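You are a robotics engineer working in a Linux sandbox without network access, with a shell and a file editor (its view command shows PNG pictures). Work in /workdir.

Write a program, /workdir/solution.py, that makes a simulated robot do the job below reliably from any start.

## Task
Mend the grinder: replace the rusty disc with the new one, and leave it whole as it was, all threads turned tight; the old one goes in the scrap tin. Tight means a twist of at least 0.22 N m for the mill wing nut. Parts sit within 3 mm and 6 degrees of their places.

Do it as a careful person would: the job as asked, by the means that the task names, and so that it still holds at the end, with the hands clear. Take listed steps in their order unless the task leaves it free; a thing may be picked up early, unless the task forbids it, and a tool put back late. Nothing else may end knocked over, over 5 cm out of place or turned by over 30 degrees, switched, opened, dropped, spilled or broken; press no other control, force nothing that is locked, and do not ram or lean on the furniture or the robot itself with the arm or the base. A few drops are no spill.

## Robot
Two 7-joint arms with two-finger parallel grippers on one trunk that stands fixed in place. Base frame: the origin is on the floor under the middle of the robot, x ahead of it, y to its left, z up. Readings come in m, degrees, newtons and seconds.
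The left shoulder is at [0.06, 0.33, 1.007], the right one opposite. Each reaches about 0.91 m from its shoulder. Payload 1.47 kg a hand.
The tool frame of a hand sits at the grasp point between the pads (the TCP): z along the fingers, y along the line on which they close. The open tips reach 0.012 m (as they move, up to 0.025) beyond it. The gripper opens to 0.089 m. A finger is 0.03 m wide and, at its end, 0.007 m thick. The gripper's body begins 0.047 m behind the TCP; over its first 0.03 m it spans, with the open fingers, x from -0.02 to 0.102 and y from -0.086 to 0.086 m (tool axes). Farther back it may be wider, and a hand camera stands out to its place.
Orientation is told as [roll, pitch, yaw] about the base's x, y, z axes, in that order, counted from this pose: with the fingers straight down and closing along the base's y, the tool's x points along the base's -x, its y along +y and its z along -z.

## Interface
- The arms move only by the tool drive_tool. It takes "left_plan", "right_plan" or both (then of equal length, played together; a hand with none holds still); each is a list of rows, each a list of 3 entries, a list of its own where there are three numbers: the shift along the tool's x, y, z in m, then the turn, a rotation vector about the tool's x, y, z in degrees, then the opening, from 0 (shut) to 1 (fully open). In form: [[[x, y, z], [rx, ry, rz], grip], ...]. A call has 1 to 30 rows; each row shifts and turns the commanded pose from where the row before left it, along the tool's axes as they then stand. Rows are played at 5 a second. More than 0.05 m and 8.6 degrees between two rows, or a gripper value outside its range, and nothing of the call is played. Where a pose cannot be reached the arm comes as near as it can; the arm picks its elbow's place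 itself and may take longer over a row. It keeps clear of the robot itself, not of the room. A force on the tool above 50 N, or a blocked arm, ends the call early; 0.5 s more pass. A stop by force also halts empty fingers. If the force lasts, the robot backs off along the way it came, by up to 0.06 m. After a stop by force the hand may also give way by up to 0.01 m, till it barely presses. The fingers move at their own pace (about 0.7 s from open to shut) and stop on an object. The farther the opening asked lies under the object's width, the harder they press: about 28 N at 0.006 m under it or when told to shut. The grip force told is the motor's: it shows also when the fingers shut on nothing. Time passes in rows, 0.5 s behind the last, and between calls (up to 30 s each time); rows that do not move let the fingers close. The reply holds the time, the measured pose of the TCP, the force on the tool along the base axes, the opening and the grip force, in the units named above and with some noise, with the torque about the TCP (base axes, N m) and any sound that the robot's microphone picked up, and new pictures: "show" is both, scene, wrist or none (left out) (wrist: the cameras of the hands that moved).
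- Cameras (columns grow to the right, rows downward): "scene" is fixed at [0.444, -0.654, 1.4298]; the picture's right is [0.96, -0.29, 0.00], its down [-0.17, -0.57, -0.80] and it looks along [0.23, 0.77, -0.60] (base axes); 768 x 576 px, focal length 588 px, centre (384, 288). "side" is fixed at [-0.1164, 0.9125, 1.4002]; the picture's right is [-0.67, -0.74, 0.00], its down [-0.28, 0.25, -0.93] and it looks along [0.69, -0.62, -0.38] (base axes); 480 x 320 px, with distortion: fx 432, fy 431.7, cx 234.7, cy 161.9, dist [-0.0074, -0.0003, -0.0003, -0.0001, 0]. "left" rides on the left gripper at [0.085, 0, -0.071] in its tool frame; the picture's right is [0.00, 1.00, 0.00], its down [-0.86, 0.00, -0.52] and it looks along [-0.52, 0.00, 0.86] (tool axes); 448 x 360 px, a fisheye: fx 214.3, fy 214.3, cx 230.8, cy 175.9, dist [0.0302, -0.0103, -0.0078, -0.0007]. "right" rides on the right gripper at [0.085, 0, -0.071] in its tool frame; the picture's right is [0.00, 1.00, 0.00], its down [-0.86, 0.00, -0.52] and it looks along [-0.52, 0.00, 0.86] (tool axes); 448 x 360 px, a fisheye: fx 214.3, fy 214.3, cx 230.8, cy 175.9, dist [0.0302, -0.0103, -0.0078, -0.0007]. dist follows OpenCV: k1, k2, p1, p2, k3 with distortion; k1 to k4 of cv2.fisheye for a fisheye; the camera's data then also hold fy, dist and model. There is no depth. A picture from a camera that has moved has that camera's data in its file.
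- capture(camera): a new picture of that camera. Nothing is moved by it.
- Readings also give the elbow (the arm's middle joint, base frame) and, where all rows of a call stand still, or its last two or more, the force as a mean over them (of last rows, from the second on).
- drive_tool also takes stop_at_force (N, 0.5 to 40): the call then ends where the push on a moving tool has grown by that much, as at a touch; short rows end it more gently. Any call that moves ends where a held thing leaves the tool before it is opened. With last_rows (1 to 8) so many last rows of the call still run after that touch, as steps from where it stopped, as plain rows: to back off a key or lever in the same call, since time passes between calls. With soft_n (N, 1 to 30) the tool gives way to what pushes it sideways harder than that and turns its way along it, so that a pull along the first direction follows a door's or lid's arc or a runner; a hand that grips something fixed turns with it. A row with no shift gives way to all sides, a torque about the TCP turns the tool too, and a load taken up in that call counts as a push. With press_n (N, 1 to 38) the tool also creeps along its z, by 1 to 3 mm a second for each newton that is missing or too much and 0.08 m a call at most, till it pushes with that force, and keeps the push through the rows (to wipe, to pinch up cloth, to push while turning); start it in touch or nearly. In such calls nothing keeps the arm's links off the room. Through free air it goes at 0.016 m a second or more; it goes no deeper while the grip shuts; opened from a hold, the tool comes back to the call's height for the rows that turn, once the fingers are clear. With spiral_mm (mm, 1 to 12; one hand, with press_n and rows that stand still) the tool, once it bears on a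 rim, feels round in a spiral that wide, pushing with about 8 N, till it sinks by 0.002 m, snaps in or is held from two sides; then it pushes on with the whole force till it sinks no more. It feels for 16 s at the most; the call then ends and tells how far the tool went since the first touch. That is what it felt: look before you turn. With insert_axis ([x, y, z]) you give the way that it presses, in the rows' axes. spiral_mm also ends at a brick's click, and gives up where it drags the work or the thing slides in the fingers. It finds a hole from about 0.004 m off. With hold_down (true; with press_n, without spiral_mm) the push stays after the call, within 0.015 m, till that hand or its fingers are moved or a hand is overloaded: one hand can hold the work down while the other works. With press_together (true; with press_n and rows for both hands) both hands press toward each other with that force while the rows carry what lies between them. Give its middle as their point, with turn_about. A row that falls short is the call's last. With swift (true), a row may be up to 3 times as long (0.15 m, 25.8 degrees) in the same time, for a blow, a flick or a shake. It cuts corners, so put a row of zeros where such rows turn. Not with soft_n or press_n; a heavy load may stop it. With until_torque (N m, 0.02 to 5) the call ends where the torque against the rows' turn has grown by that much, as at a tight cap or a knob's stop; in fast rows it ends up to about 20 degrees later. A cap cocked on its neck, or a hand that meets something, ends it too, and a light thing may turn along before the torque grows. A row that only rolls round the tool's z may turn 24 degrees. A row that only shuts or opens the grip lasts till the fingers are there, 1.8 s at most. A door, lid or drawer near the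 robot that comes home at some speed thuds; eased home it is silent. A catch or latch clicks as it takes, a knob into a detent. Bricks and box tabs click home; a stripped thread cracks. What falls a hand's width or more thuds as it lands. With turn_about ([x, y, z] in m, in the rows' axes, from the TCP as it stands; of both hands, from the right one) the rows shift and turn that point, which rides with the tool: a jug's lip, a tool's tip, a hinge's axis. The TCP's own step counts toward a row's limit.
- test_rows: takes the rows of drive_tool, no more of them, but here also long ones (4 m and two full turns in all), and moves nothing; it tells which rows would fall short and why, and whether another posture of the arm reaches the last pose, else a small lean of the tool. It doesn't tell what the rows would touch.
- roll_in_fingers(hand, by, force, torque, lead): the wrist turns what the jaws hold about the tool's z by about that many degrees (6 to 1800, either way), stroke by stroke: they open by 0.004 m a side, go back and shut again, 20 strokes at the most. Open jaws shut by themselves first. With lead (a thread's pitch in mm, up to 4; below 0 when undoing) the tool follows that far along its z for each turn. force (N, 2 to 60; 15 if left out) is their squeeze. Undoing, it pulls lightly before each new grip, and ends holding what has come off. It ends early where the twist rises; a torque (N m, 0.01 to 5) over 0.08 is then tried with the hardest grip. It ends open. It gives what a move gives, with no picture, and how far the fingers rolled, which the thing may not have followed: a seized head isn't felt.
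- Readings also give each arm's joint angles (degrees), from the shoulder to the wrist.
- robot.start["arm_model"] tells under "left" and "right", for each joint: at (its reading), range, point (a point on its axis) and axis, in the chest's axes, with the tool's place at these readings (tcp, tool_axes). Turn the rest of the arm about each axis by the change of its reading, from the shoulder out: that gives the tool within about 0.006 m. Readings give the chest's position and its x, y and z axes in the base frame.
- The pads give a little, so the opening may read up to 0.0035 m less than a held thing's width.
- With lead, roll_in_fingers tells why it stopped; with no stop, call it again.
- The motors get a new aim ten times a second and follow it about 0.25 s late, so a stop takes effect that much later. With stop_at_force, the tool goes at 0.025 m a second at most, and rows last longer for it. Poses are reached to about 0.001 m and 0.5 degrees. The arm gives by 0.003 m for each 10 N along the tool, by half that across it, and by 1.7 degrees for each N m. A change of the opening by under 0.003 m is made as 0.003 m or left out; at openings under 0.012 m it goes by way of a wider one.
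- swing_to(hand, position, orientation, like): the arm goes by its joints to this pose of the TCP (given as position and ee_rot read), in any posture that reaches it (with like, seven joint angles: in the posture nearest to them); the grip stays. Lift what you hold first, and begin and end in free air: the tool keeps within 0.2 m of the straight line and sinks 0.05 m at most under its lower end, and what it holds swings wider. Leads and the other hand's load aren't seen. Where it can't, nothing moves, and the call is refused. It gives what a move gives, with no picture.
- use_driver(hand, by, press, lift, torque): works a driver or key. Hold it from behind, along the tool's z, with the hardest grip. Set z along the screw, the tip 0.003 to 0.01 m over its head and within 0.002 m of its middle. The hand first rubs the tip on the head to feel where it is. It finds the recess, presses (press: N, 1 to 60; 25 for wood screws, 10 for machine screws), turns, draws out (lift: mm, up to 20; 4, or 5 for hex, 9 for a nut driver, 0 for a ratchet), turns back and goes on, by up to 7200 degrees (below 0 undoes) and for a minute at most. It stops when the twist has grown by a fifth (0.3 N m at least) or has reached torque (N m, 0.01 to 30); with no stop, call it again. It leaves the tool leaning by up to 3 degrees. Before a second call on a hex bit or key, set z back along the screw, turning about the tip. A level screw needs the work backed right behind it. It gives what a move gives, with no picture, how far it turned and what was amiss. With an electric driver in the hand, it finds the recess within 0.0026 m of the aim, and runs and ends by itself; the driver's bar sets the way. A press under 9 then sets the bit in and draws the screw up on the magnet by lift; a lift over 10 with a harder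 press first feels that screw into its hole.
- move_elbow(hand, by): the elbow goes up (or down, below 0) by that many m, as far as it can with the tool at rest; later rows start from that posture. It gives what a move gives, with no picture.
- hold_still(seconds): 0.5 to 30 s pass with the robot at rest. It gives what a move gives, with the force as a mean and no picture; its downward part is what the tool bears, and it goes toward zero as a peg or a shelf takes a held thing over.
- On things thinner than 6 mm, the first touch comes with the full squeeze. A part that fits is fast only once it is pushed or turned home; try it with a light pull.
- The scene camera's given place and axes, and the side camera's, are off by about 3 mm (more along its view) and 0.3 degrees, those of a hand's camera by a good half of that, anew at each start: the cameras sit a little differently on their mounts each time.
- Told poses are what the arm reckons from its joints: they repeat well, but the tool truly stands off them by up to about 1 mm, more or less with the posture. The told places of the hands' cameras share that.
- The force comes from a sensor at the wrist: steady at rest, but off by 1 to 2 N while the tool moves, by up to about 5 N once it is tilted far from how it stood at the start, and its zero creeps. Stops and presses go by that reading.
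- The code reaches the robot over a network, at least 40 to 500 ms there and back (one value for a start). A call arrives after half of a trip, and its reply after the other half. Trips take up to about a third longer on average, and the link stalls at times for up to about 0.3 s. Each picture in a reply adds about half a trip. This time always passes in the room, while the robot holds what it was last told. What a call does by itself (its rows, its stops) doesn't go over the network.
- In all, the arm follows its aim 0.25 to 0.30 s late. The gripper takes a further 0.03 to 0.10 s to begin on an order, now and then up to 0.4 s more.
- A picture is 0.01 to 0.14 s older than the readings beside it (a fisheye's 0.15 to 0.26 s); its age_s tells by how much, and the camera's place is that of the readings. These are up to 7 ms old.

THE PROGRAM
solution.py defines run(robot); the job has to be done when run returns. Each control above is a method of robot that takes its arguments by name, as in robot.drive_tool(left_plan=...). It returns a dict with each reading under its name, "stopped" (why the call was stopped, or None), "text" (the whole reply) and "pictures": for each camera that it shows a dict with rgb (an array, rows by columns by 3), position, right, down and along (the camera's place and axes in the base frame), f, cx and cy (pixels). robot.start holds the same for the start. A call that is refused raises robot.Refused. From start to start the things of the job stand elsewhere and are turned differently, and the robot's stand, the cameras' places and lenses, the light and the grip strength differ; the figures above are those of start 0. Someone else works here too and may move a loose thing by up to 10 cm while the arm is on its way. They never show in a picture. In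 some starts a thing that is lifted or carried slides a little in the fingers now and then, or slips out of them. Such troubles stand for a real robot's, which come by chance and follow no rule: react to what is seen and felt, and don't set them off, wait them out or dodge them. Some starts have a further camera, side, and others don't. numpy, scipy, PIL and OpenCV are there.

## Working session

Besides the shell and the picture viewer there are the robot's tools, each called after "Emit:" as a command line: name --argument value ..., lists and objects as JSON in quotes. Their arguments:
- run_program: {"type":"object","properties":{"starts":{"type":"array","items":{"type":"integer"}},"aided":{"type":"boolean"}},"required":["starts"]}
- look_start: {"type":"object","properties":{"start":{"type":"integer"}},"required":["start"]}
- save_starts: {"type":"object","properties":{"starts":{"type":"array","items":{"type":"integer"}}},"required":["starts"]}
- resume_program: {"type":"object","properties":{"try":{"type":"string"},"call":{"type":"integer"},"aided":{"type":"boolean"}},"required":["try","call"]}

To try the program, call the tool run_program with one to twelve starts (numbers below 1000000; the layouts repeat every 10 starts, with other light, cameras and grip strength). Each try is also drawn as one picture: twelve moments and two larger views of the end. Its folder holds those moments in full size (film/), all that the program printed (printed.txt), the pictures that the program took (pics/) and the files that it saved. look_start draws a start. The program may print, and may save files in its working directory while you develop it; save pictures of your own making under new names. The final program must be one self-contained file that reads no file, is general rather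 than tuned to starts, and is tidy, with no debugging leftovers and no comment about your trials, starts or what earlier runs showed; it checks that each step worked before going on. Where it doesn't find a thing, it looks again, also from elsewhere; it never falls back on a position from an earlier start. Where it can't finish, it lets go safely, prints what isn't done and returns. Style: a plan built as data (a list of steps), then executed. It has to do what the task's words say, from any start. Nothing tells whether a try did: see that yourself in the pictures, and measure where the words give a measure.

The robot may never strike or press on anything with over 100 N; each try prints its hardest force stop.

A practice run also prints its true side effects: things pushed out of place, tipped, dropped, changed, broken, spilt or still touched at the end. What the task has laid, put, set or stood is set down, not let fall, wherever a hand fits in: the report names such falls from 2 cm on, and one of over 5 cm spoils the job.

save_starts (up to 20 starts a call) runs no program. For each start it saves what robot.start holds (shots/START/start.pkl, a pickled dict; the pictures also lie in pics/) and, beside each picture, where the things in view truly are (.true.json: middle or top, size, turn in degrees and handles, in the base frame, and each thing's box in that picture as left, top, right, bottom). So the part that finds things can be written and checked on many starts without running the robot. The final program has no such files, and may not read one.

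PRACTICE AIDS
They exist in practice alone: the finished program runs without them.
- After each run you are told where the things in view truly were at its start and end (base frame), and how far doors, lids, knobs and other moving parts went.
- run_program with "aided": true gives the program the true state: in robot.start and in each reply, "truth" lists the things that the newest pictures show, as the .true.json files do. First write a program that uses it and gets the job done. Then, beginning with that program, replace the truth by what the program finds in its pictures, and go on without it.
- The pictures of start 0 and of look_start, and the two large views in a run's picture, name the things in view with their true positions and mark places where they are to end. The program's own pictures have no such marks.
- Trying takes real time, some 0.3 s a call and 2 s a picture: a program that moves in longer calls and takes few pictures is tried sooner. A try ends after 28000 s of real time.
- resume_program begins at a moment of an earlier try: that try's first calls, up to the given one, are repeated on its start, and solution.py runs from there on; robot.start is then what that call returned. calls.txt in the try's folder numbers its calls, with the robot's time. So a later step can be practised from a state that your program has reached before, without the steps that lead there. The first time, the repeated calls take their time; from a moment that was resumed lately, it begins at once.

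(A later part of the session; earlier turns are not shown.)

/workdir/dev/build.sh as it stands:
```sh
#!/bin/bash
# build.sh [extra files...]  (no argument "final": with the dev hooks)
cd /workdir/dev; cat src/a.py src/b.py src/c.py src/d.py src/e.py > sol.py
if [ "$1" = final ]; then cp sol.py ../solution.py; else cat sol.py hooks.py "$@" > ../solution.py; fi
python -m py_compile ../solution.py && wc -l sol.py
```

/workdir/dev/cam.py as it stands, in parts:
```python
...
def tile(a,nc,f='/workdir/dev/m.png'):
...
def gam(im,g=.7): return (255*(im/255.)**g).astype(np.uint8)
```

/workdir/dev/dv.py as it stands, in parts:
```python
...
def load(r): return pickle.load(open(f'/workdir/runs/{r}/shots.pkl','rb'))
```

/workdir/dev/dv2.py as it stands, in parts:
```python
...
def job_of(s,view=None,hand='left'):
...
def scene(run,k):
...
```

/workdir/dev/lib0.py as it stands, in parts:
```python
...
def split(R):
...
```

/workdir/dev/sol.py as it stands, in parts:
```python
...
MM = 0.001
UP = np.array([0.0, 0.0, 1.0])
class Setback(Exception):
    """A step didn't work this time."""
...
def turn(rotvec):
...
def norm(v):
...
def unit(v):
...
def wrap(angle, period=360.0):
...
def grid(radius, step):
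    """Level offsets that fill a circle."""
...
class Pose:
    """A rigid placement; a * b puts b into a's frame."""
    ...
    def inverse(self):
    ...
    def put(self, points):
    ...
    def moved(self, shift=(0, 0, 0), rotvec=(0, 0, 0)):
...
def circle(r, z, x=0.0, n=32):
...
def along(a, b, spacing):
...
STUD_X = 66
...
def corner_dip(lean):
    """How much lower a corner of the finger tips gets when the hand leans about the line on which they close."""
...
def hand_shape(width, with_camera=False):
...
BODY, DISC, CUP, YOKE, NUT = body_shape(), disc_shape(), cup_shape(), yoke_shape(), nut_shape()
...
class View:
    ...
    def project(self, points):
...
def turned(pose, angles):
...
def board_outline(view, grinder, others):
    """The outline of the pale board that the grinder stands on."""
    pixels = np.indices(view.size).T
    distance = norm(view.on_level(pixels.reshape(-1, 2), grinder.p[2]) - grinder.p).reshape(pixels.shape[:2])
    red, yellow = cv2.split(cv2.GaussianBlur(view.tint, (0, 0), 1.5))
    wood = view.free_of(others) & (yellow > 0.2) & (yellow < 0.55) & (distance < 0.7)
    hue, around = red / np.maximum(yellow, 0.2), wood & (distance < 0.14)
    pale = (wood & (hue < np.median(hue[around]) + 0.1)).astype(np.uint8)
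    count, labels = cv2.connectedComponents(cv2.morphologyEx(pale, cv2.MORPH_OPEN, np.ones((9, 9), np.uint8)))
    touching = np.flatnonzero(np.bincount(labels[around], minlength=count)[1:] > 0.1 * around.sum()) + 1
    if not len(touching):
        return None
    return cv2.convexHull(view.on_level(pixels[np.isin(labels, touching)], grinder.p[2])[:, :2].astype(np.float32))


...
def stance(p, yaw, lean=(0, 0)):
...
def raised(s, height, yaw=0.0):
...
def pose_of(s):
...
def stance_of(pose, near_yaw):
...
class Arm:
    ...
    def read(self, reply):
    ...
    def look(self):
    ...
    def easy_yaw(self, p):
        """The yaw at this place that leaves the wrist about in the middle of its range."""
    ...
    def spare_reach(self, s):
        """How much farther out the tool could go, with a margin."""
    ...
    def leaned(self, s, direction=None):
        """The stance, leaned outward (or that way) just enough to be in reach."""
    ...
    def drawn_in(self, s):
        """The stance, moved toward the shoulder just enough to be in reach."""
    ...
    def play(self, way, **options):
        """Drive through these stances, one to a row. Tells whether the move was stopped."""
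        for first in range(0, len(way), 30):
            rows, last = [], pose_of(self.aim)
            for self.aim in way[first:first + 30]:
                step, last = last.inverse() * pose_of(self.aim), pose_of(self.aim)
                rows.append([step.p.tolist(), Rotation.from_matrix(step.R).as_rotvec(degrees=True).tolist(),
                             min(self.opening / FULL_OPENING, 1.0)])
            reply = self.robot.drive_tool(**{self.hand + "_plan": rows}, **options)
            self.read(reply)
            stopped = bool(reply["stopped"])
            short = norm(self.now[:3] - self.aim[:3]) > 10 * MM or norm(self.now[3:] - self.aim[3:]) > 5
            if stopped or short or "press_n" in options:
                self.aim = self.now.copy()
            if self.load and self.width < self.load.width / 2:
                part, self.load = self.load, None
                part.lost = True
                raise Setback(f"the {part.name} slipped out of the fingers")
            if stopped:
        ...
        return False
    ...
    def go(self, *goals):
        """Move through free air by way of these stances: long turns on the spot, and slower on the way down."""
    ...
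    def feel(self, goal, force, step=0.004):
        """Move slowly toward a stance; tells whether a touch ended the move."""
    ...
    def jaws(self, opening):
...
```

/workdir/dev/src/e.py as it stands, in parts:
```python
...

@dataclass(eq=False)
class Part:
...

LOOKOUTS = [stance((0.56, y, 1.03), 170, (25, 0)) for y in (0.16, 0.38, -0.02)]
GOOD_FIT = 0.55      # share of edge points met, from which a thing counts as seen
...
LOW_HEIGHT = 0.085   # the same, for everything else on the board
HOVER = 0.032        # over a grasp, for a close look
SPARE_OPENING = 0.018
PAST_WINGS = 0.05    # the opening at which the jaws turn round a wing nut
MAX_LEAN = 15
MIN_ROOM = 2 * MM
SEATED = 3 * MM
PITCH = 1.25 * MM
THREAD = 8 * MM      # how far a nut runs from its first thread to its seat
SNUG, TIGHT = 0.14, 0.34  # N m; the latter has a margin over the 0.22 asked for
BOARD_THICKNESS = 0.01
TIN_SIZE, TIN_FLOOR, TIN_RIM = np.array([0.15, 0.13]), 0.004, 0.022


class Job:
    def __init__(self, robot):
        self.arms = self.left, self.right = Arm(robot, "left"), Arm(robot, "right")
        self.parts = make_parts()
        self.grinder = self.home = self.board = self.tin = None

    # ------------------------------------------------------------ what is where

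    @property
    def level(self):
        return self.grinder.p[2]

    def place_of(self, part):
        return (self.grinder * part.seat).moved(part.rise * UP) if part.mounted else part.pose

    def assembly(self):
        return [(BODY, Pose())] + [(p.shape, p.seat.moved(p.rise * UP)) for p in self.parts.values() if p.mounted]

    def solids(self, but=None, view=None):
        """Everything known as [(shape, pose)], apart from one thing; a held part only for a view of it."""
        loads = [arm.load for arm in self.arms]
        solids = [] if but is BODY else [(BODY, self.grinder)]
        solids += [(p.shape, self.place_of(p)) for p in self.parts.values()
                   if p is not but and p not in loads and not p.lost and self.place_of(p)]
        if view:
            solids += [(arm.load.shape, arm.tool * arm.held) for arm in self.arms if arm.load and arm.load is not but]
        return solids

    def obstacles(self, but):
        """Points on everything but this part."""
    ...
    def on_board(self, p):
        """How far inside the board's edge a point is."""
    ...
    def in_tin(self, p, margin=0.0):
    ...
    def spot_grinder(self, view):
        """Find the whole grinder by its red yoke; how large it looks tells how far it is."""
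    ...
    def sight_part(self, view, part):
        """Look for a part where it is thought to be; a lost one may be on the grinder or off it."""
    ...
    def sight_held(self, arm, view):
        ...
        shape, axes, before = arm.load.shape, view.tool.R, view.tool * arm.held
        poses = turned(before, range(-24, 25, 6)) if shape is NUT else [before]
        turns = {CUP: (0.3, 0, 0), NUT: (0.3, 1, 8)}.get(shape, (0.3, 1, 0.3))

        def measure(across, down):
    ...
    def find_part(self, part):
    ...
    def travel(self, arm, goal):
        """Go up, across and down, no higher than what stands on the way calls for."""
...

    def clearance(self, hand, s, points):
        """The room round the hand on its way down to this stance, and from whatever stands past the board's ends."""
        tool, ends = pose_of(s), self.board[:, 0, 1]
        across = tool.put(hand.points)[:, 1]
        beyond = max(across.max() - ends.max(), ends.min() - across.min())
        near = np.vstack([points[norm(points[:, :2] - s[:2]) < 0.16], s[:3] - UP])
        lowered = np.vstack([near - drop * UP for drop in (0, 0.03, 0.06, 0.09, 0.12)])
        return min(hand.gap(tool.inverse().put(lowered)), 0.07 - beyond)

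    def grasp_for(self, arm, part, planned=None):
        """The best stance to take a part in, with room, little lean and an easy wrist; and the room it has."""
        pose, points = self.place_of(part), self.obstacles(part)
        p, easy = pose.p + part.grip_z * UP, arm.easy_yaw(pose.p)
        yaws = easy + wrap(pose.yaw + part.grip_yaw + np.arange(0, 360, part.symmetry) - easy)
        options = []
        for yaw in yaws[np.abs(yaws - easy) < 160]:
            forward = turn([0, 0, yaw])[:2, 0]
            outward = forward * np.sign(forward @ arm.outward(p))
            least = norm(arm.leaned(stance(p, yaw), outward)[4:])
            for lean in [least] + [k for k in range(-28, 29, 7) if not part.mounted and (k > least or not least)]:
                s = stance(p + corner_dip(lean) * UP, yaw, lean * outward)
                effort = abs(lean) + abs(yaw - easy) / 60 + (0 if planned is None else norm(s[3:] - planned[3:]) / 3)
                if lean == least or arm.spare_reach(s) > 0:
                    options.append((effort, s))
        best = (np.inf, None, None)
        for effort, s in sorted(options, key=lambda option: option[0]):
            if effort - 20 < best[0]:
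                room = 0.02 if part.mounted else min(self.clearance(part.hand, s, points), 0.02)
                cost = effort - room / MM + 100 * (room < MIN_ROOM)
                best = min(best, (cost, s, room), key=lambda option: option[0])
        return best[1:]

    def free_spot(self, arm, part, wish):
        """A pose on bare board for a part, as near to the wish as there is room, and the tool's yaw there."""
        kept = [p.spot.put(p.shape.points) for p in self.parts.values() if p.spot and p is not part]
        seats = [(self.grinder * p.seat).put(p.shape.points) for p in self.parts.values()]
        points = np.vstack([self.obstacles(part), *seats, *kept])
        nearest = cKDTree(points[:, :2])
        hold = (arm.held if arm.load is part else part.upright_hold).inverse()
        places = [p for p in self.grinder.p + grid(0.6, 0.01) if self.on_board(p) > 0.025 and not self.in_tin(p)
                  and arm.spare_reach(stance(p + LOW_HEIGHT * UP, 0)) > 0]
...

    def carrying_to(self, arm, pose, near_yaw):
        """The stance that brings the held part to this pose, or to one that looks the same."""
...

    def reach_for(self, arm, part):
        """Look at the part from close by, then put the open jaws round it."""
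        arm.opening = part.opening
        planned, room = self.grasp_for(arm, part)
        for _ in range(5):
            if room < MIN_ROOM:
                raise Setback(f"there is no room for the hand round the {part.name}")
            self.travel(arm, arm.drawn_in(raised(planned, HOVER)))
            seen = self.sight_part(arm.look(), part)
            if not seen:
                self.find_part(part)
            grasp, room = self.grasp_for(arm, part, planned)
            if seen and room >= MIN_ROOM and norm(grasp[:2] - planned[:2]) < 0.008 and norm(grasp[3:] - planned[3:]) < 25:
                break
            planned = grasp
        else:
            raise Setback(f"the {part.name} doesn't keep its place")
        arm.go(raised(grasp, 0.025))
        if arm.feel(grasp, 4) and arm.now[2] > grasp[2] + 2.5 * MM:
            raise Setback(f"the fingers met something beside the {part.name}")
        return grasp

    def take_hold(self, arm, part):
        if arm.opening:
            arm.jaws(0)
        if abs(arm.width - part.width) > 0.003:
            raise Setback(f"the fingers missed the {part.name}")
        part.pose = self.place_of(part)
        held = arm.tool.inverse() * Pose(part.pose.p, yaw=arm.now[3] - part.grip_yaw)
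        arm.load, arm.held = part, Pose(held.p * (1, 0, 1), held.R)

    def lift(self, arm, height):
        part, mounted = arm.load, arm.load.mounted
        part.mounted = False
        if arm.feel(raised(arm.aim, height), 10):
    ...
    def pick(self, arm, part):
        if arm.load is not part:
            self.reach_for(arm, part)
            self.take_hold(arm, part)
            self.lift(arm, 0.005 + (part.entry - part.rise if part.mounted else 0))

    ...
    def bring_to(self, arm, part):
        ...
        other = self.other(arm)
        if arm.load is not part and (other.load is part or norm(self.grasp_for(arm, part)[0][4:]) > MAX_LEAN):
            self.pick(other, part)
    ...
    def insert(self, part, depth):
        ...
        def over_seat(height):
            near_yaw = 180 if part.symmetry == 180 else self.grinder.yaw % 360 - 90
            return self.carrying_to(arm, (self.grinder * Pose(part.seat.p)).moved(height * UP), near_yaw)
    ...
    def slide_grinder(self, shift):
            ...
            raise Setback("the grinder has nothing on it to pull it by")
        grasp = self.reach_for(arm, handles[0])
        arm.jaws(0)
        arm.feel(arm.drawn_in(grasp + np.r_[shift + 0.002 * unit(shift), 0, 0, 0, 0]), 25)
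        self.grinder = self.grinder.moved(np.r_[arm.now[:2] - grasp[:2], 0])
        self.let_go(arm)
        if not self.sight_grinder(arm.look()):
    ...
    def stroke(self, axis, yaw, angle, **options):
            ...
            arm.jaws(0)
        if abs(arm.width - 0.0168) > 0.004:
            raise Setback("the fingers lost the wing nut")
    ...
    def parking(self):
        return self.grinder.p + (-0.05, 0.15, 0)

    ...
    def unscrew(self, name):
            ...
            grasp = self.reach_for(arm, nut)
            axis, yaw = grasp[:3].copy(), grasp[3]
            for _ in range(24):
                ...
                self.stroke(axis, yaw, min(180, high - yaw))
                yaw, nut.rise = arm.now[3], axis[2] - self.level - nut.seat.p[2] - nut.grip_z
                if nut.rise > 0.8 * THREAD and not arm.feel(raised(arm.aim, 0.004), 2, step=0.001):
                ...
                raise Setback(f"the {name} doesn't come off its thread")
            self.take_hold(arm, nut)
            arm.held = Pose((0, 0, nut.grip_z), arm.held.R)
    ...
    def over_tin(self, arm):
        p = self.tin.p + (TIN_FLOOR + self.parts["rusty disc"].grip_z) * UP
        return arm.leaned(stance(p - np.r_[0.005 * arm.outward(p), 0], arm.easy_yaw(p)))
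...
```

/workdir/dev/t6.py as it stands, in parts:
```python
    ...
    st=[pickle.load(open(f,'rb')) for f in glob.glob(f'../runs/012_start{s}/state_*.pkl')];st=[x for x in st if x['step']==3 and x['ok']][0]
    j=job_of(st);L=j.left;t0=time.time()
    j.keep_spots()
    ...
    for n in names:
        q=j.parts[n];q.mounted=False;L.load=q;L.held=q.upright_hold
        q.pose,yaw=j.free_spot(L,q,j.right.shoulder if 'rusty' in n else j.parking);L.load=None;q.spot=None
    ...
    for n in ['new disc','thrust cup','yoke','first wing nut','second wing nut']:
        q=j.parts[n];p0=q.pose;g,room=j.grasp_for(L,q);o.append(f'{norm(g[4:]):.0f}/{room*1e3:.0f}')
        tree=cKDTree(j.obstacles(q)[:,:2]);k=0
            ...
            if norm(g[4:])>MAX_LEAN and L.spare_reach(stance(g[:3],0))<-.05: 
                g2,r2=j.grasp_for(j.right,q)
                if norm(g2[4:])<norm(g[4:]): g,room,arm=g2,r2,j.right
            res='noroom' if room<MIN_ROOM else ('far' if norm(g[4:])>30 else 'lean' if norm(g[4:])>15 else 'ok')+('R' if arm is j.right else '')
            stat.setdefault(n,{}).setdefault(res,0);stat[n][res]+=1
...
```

View /workdir/dev/m.png

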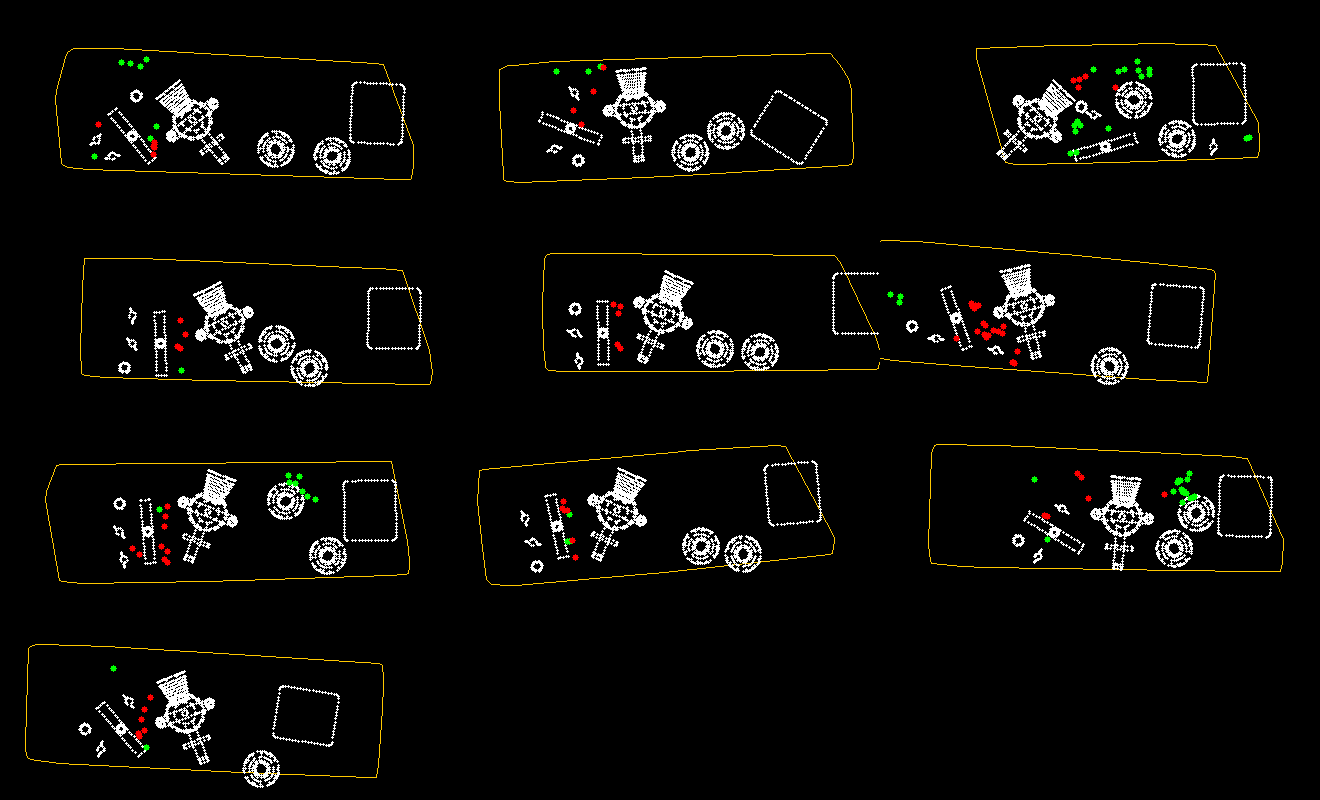

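```bash
cd /workdir/dev && cat > t7.py <<'EOF'
from dv2 import *
ims=[]
for r in sys.argv[1:]:
    d,v,j=scene(r,0);j.spot_grinder(v);b=board_outline(v,j.grinder,j.solids())
    im=gam(v.picture['rgb'],.75).copy();P=np.vstack([along(np.r_[a,j.level],np.r_[c,j.level],.01) for a,c in zip(b[:,0],np.roll(b[:,0],-1,0))])
    for q in v.project(P): cv2.circle(im,tuple(map(int,q)),1,(0,255,0),-1)
    red,yellow=cv2.split(cv2.GaussianBlur(v.tint,(0,0),1.5));hue=red/np.maximum(yellow,.2)
    ims+=[im,cv2.applyColorMap((np.clip((hue-.3)/.7,0,1)*255).astype(np.uint8),cv2.COLORMAP_JET)[...,::-1].copy(),cv2.applyColorMap((np.clip(yellow/.7,0,1)*255).astype(np.uint8),cv2.COLORMAP_JET)[...,::-1].copy()]
tile(ims,3)
EOF
python t7.py 012_start42 012_start45
```

```text
(no output)
```

View /workdir/dev/m.png

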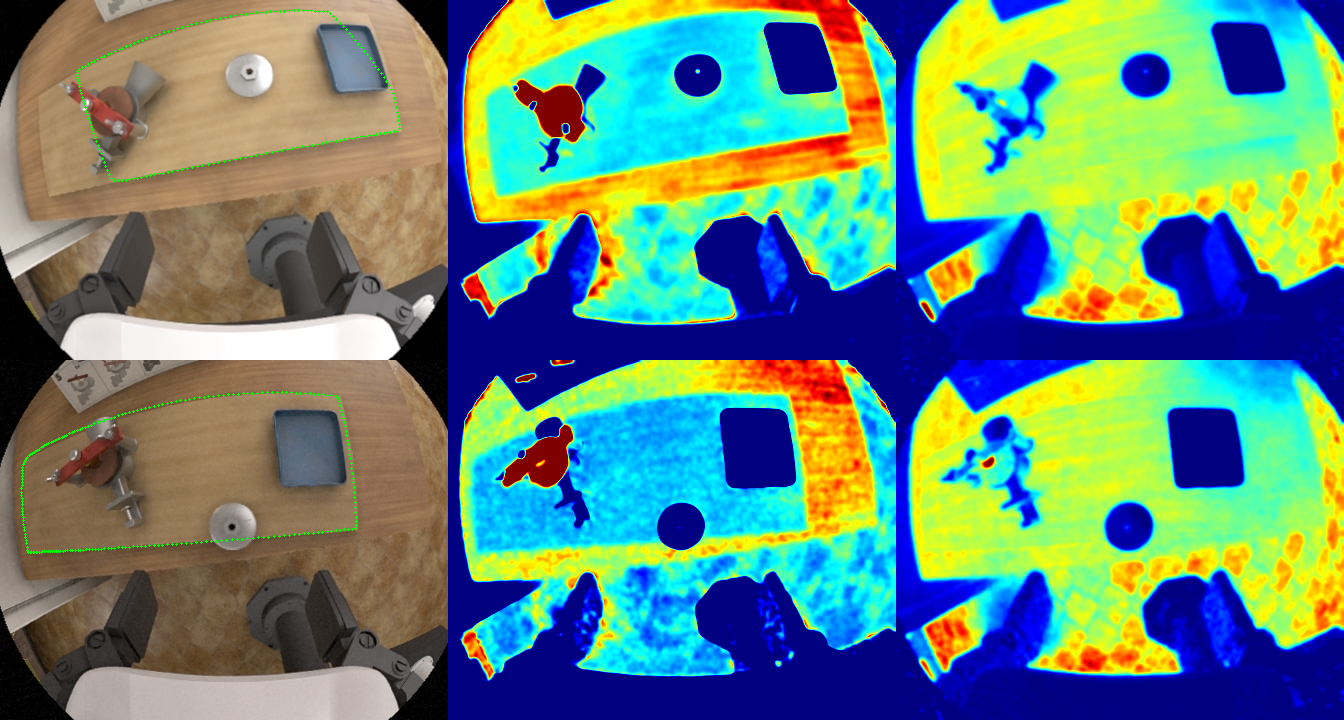

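```bash
cd /workdir/dev && cat > ed.py <<'EOF'
def sub(path, old, new, n=1):
    s=open(path).read(); assert s.count(old)==n,(path,s.count(old),old[:60]); open(path,'w').write(s.replace(old,new))
def between(path,a,b,new):
    s=open(path).read();i=s.index(a);j=s.index(b,i);open(path,'w').write(s[:i]+new+s[j:])
a,b,c,d,e=[f'/workdir/dev/src/{x}.py' for x in 'abcde']
EOF
python - <<'EOF'
from ed import *
sub(c,'> 0.1 * around.sum()','> 0.01 * around.sum()')
sub(d,'self.width < self.load.width / 2','self.width < 0.01')
between(e,'@dataclass(eq=False)','LOOKOUTS','''SPARE_OPENING = 0.018


class Grip:
    """A way to take a part: the tool's yaws, counted from the part's; the TCP's height over its base; its width."""

    def __init__(self, yaws, z, width):
        self.yaws, self.z, self.width = np.array(yaws), z, width
        self.hand = hand_shape(width + SPARE_OPENING, with_camera=True)


NUT_GRIPS = [Grip((0, 180), 0.027, 0.0168), Grip((90, 270), 0.028, 0.037)]           # by its hub; by its wing tips
YOKE_GRIPS = [Grip((0, 180), 0.026, 0.024), Grip(range(0, 360, 15), 0.035, 0.0215)]  # by its bar; by its boss
CUP_GRIPS = [Grip(range(0, 360, 15), 0.027, 0.026)]
DISC_GRIPS = [Grip(range(30, 360, 60), 0.037, 0.028)]
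BY_HUB = NUT_GRIPS[0]


@dataclass(eq=False)
class Part:
    name: str
    shape: Shape
    material: str
    seat: Pose       # its place in the grinder
    entry: float     # how far above its seat it first meets the shaft or the studs
    symmetry: float  # the turn after which it looks the same
    grips: list      # the first is the best
    mounted: bool = True
    rise: float = 0.0  # how high it stands over its seat, when mounted
    pose: Pose = None  # where it was last seen, when not
    spot: Pose = None  # a place on the board that is kept free for it
    lost: bool = False


@dataclass
class Grasp:
    stance: np.ndarray
    grip: Grip
    yaw: float   # the tool's, counted from the part's
    room: float  # round the hand


def make_parts():
    def seat(z, x=0):
        return Pose((x * MM, 0, z * MM))

    parts = [
        Part("first wing nut", NUT, "steel", seat(126, -STUD_X), 0.016, 180, NUT_GRIPS),
        Part("second wing nut", NUT, "steel", seat(126, STUD_X), 0.016, 180, NUT_GRIPS),
        Part("yoke", YOKE, "red", seat(118), 0.024, 180, YOKE_GRIPS),
        Part("thrust cup", CUP, "brass", seat(100), 0.006, 15, CUP_GRIPS),
        Part("rusty disc", DISC, "rust", seat(79), 0.027, 60, DISC_GRIPS),
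        Part("new disc", DISC, "steel", seat(79), 0.027, 60, DISC_GRIPS, mounted=False),
    ]
    return {part.name: part for part in parts}


''')
sub(e,'''HOVER = 0.032        # over a grasp, for a close look
SPARE_OPENING = 0.018
''','''HOVER = 0.032        # over a grasp, for a close look
''')
sub(e,'''        poses = turned(before, range(-24, 25, 6)) if shape is NUT else [before]
        turns = {CUP: (0.3, 0, 0), NUT: (0.3, 1, 8)}.get(shape, (0.3, 1, 0.3))
''','''        poses = turned(before, {NUT: range(-24, 25, 6), YOKE: (-3, 0, 3)}.get(shape, [0]))
        turns = {CUP: (0.3, 0, 0), NUT: (0.3, 1, 8), YOKE: (0.3, 1, 2), DISC: (0.3, 1, 0.3)}[shape]
''')
between(e,'    def clearance(','    def carrying_to(','''    def clearance(self, hand, s, points):
        """The room round the hand on its way down to this stance, and from whatever stands beyond the board."""
        tool = pose_of(s)
        corners = np.maximum(tool.put(np.vstack(hand.hulls[-3:]))[:, :2], (self.grinder.p[0], -np.inf))
        near = np.vstack([points[norm(points[:, :2] - s[:2]) < 0.16], s[:3] - UP])
        lowered = np.vstack([near - drop * UP for drop in (0, 0.03, 0.06, 0.09, 0.12)])
        return min(hand.gap(tool.inverse().put(lowered)), 0.07 + min(map(self.on_board, corners)), AMPLE_ROOM)

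    def grasp_for(self, arm, part, planned=None):
        """The best grasp of a part: with room round the hand, little lean, an easy wrist and little change of plan."""
        pose, points = self.place_of(part), self.obstacles(part)
        easy, options = arm.easy_yaw(pose.p), []
        for grip in part.grips[:1] if part.mounted else part.grips:
            p, yaws = pose.p + grip.z * UP, easy + wrap(pose.yaw + grip.yaws - easy)
            for yaw in yaws[np.abs(yaws - easy) < 160]:
                forward = turn([0, 0, yaw])[:2, 0]
                outward = forward * np.sign(forward @ arm.outward(p))
                least = norm(arm.leaned(stance(p, yaw), outward)[4:])
                for lean in [least] + [k for k in range(-28, 29, 7) if not part.mounted]:
                    s = stance(p + corner_dip(lean) * UP, yaw, lean * outward)
                    effort = abs(lean) + abs(yaw - easy) / 60 + 20 * part.grips.index(grip)
                    effort += norm(s[3:] - planned.stance[3:]) / 3 if planned else 0
                    if lean == least or arm.spare_reach(s) > 0:
                        options.append((effort, Grasp(s, grip, yaw - pose.yaw, AMPLE_ROOM)))
        best, least_cost = None, np.inf
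        for effort, grasp in sorted(options, key=lambda option: option[0]):
            if effort < least_cost:
                if not part.mounted:
                    grasp.room = self.clearance(grasp.grip.hand, grasp.stance, points)
                cost = effort + (AMPLE_ROOM - grasp.room) / MM + 100 * (grasp.room < MIN_ROOM)
                if cost < least_cost:
                    best, least_cost = grasp, cost
        return best

    def free_spot(self, arm, part, wish):
        """A pose on bare board for a part, as near to the wish as there is room, and the tool's yaw there."""
        kept = [p.spot.put(p.shape.points) for p in self.parts.values() if p.spot and p is not part]
        seats = [(self.grinder * p.seat).put(p.shape.points) for p in self.parts.values()]
        points = np.vstack([self.obstacles(part), *seats, *kept])
        nearest, grip = cKDTree(points[:, :2]), part.grips[0]
        hold = arm.held.inverse() if arm.load is part else pose_of(stance(grip.z * UP, grip.yaws[0]))
        places = [p for p in self.grinder.p + grid(0.6, 0.01) if self.on_board(p) > 0.025 and not self.in_tin(p)
                  and arm.spare_reach(stance(p + LOW_HEIGHT * UP, 0)) > 0]
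        for gap, edge, room in ((0.015 if part.shape is DISC else 0.036, 0.008, 0.015), (0.012, -0.01, 0.015),
                                (0.006, -0.025, 0.006)):
            for p in sorted(places, key=lambda p: norm(p[:2] - wish[:2])):
                for yaw in arm.easy_yaw(p) + np.array([0, 30, -30, 60, -60, 90, -90]):
                    pose = Pose(p, yaw=yaw - stance_of(hold, 0)[3])
                    outline = pose.put(part.shape.points)[:, :2]
                    if nearest.query(outline)[0].min() > gap and min(map(self.on_board, outline)) > edge:
                        s = stance_of(pose * hold, yaw)
                        if arm.spare_reach(s) > 0 and self.clearance(grip.hand, s, points) > room:
                            return pose, yaw
        raise Setback(f"there is no free place for the {part.name}")

''')
sub(e,'MIN_ROOM = 2 * MM','MIN_ROOM, AMPLE_ROOM = 2 * MM, 20 * MM')
between(e,'    def reach_for(','    def lift(','''    def reach_for(self, arm, part):
        """Look at the part from close by, then put the open jaws round it."""
        planned = self.grasp_for(arm, part)
        for _ in range(5):
            if planned.room < MIN_ROOM:
                raise Setback(f"there is no room for the hand round the {part.name}")
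            arm.opening = planned.grip.width + SPARE_OPENING
            self.travel(arm, arm.drawn_in(raised(planned.stance, HOVER)))
            seen = self.sight_part(arm.look(), part)
            if not seen:
                self.find_part(part)
            grasp = self.grasp_for(arm, part, planned)
            change = grasp.stance - planned.stance
            if (seen and grasp.room >= MIN_ROOM and grasp.grip is planned.grip
                    and norm(change[:2]) < 0.008 and norm(change[3:]) < 25):
                break
            planned = grasp
        else:
            raise Setback(f"the {part.name} doesn't keep its place")
        arm.go(raised(grasp.stance, 0.025))
        if arm.feel(grasp.stance, 4) and arm.now[2] > grasp.stance[2] + 2.5 * MM:
            raise Setback(f"the fingers met something beside the {part.name}")
        return grasp

    def take_hold(self, arm, part, grasp):
        if arm.opening:
            arm.jaws(0)
        if abs(arm.width - grasp.grip.width) > 0.003:
            raise Setback(f"the fingers missed the {part.name}")
        part.pose = self.place_of(part)
        held = arm.tool.inverse() * Pose(part.pose.p, yaw=arm.now[3] - grasp.yaw)
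        arm.load, arm.held = part, Pose(held.p * (1, 0, 1), held.R)

''')
sub(e,'''            self.reach_for(arm, part)
            self.take_hold(arm, part)
''','''            self.take_hold(arm, part, self.reach_for(arm, part))
''')
sub(e,'self.grasp_for(arm, part)[0][4:]','self.grasp_for(arm, part).stance[4:]')
sub(e,'''            near_yaw = 180 if part.symmetry == 180 else''','''            near_yaw = 180 if part.symmetry == 180 else''')
sub(e,'''        grasp = self.reach_for(arm, handles[0])
        arm.jaws(0)
        arm.feel(arm.drawn_in(grasp + np.r_[shift + 0.002 * unit(shift), 0, 0, 0, 0]), 25)
        self.grinder = self.grinder.moved(np.r_[arm.now[:2] - grasp[:2], 0])
''','''        start = self.reach_for(arm, handles[0]).stance
        arm.jaws(0)
        arm.feel(arm.drawn_in(start + np.r_[shift + 0.002 * unit(shift), 0, 0, 0, 0]), 25)
        self.grinder = self.grinder.moved(np.r_[arm.now[:2] - start[:2], 0])
''')
sub(e,'abs(arm.width - 0.0168)','abs(arm.width - BY_HUB.width)')
sub(e,'axis, yaw = grasp[:3].copy(), grasp[3]','axis, yaw = grasp.stance[:3].copy(), grasp.stance[3]',2)
sub(e,'nut.grip_z','BY_HUB.z',3)
sub(e,'self.take_hold(arm, nut)','self.take_hold(arm, nut, grasp)')
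sub(e,'self.parts["rusty disc"].grip_z','DISC_GRIPS[0].z')
sub(e,'(-0.05, 0.15, 0)','(-0.05, 0.2, 0)')
EOF
./build.sh; python - <<'EOF'
from ed import *
t='t6.py'
sub(t,"j=job_of(st);L=j.left;t0=time.time()","j=job_of(st);L=j.left;d,v,jj=scene(f'012_start{s}',0);jj.spot_grinder(v);j.board=board_outline(v,jj.grinder,jj.solids());t0=time.time()")
sub(t,"L.held=q.upright_hold","L.held=pose_of(stance(q.grips[0].z*UP,q.grips[0].yaws[0])).inverse()")
sub(t,"g,room=j.grasp_for(L,q)","g,room=G(j,L,q)",2)
sub(t,"g2,r2=j.grasp_for(j.right,q)","g2,r2=G(j,j.right,q)")
sub(t,"stat={}","stat={}\ndef G(j,a,q):\n    g=j.grasp_for(a,q);G.alt=q.grips.index(g.grip);return g.stance,g.room")
sub(t,"+('R' if arm is j.right else '')","+('R' if arm is j.right else '')+'*'*(G.alt and room>=MIN_ROOM)")
sub(t,"{room*1e3:.0f}'","{room*1e3:.0f}'+'*'*G.alt")
EOF
python t6.py 0.2 20
```

```text
1299 sol.pyTraceback (most recent call last):
  File "/workdir/dev/t6.py", line 33, in <module>
    res='noroom' if room<MIN_ROOM else ('far' if norm(g[4:])>30 else 'lean' if norm(g[4:])>15 else 'ok')+('R' if arm is j.right else '')+'*'*(G.alt and room>=MIN_ROOM)
                                                                                                                                         ~~~^^~~~~~~~~~~~~~~~~~~~~~~~~~
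TypeError: can't multiply sequence by non-int of type 'numpy.bool'
```

```bash
cd /workdir/dev && sed -i "s/'\*'\*(G.alt and room>=MIN_ROOM)/'*'*int(G.alt and room>=MIN_ROOM)/" t6.py && python t6.py 0.2 20
```

```text
40 0/20 0/20 0/17 0/20 0/20 1.1 0.09
41 0/20 0/20 0/17 0/6 0/20 2.0 0.07
42 2/20 0/15 0/17 0/12 0/20 0.9 0.02
43 0/20 0/20 0/17 0/20 0/18 1.5 0.07
44 0/20 0/15 0/17 0/20 0/20 1.2 0.04
45 0/20 0/20 0/15 0/20 0/17 1.4 0.11
46 8/20 0/18 0/15 0/20 0/20 1.3 0.02
47 0/20 0/19 0/17 0/20 0/20 1.4 0.02
48 10/15 0/20 0/16 0/20 0/20 1.3 0.02
49 0/20 0/20 0/17 0/20 0/20 1.0 0.01
{'new disc': {'ok': 171, 'lean': 14, 'okR': 6, 'leanR': 9}, 'thrust cup': {'ok': 191, 'noroom': 6, 'lean': 3}, 'yoke': {'ok*': 26, 'ok': 174}, 'first wing nut': {'ok': 184, 'ok*': 6, 'lean': 4, 'noroom': 5, 'lean*': 1}, 'second wing nut': {'ok': 151, 'lean': 12, 'ok*': 23, 'noroom': 12, 'lean*': 2}}
```

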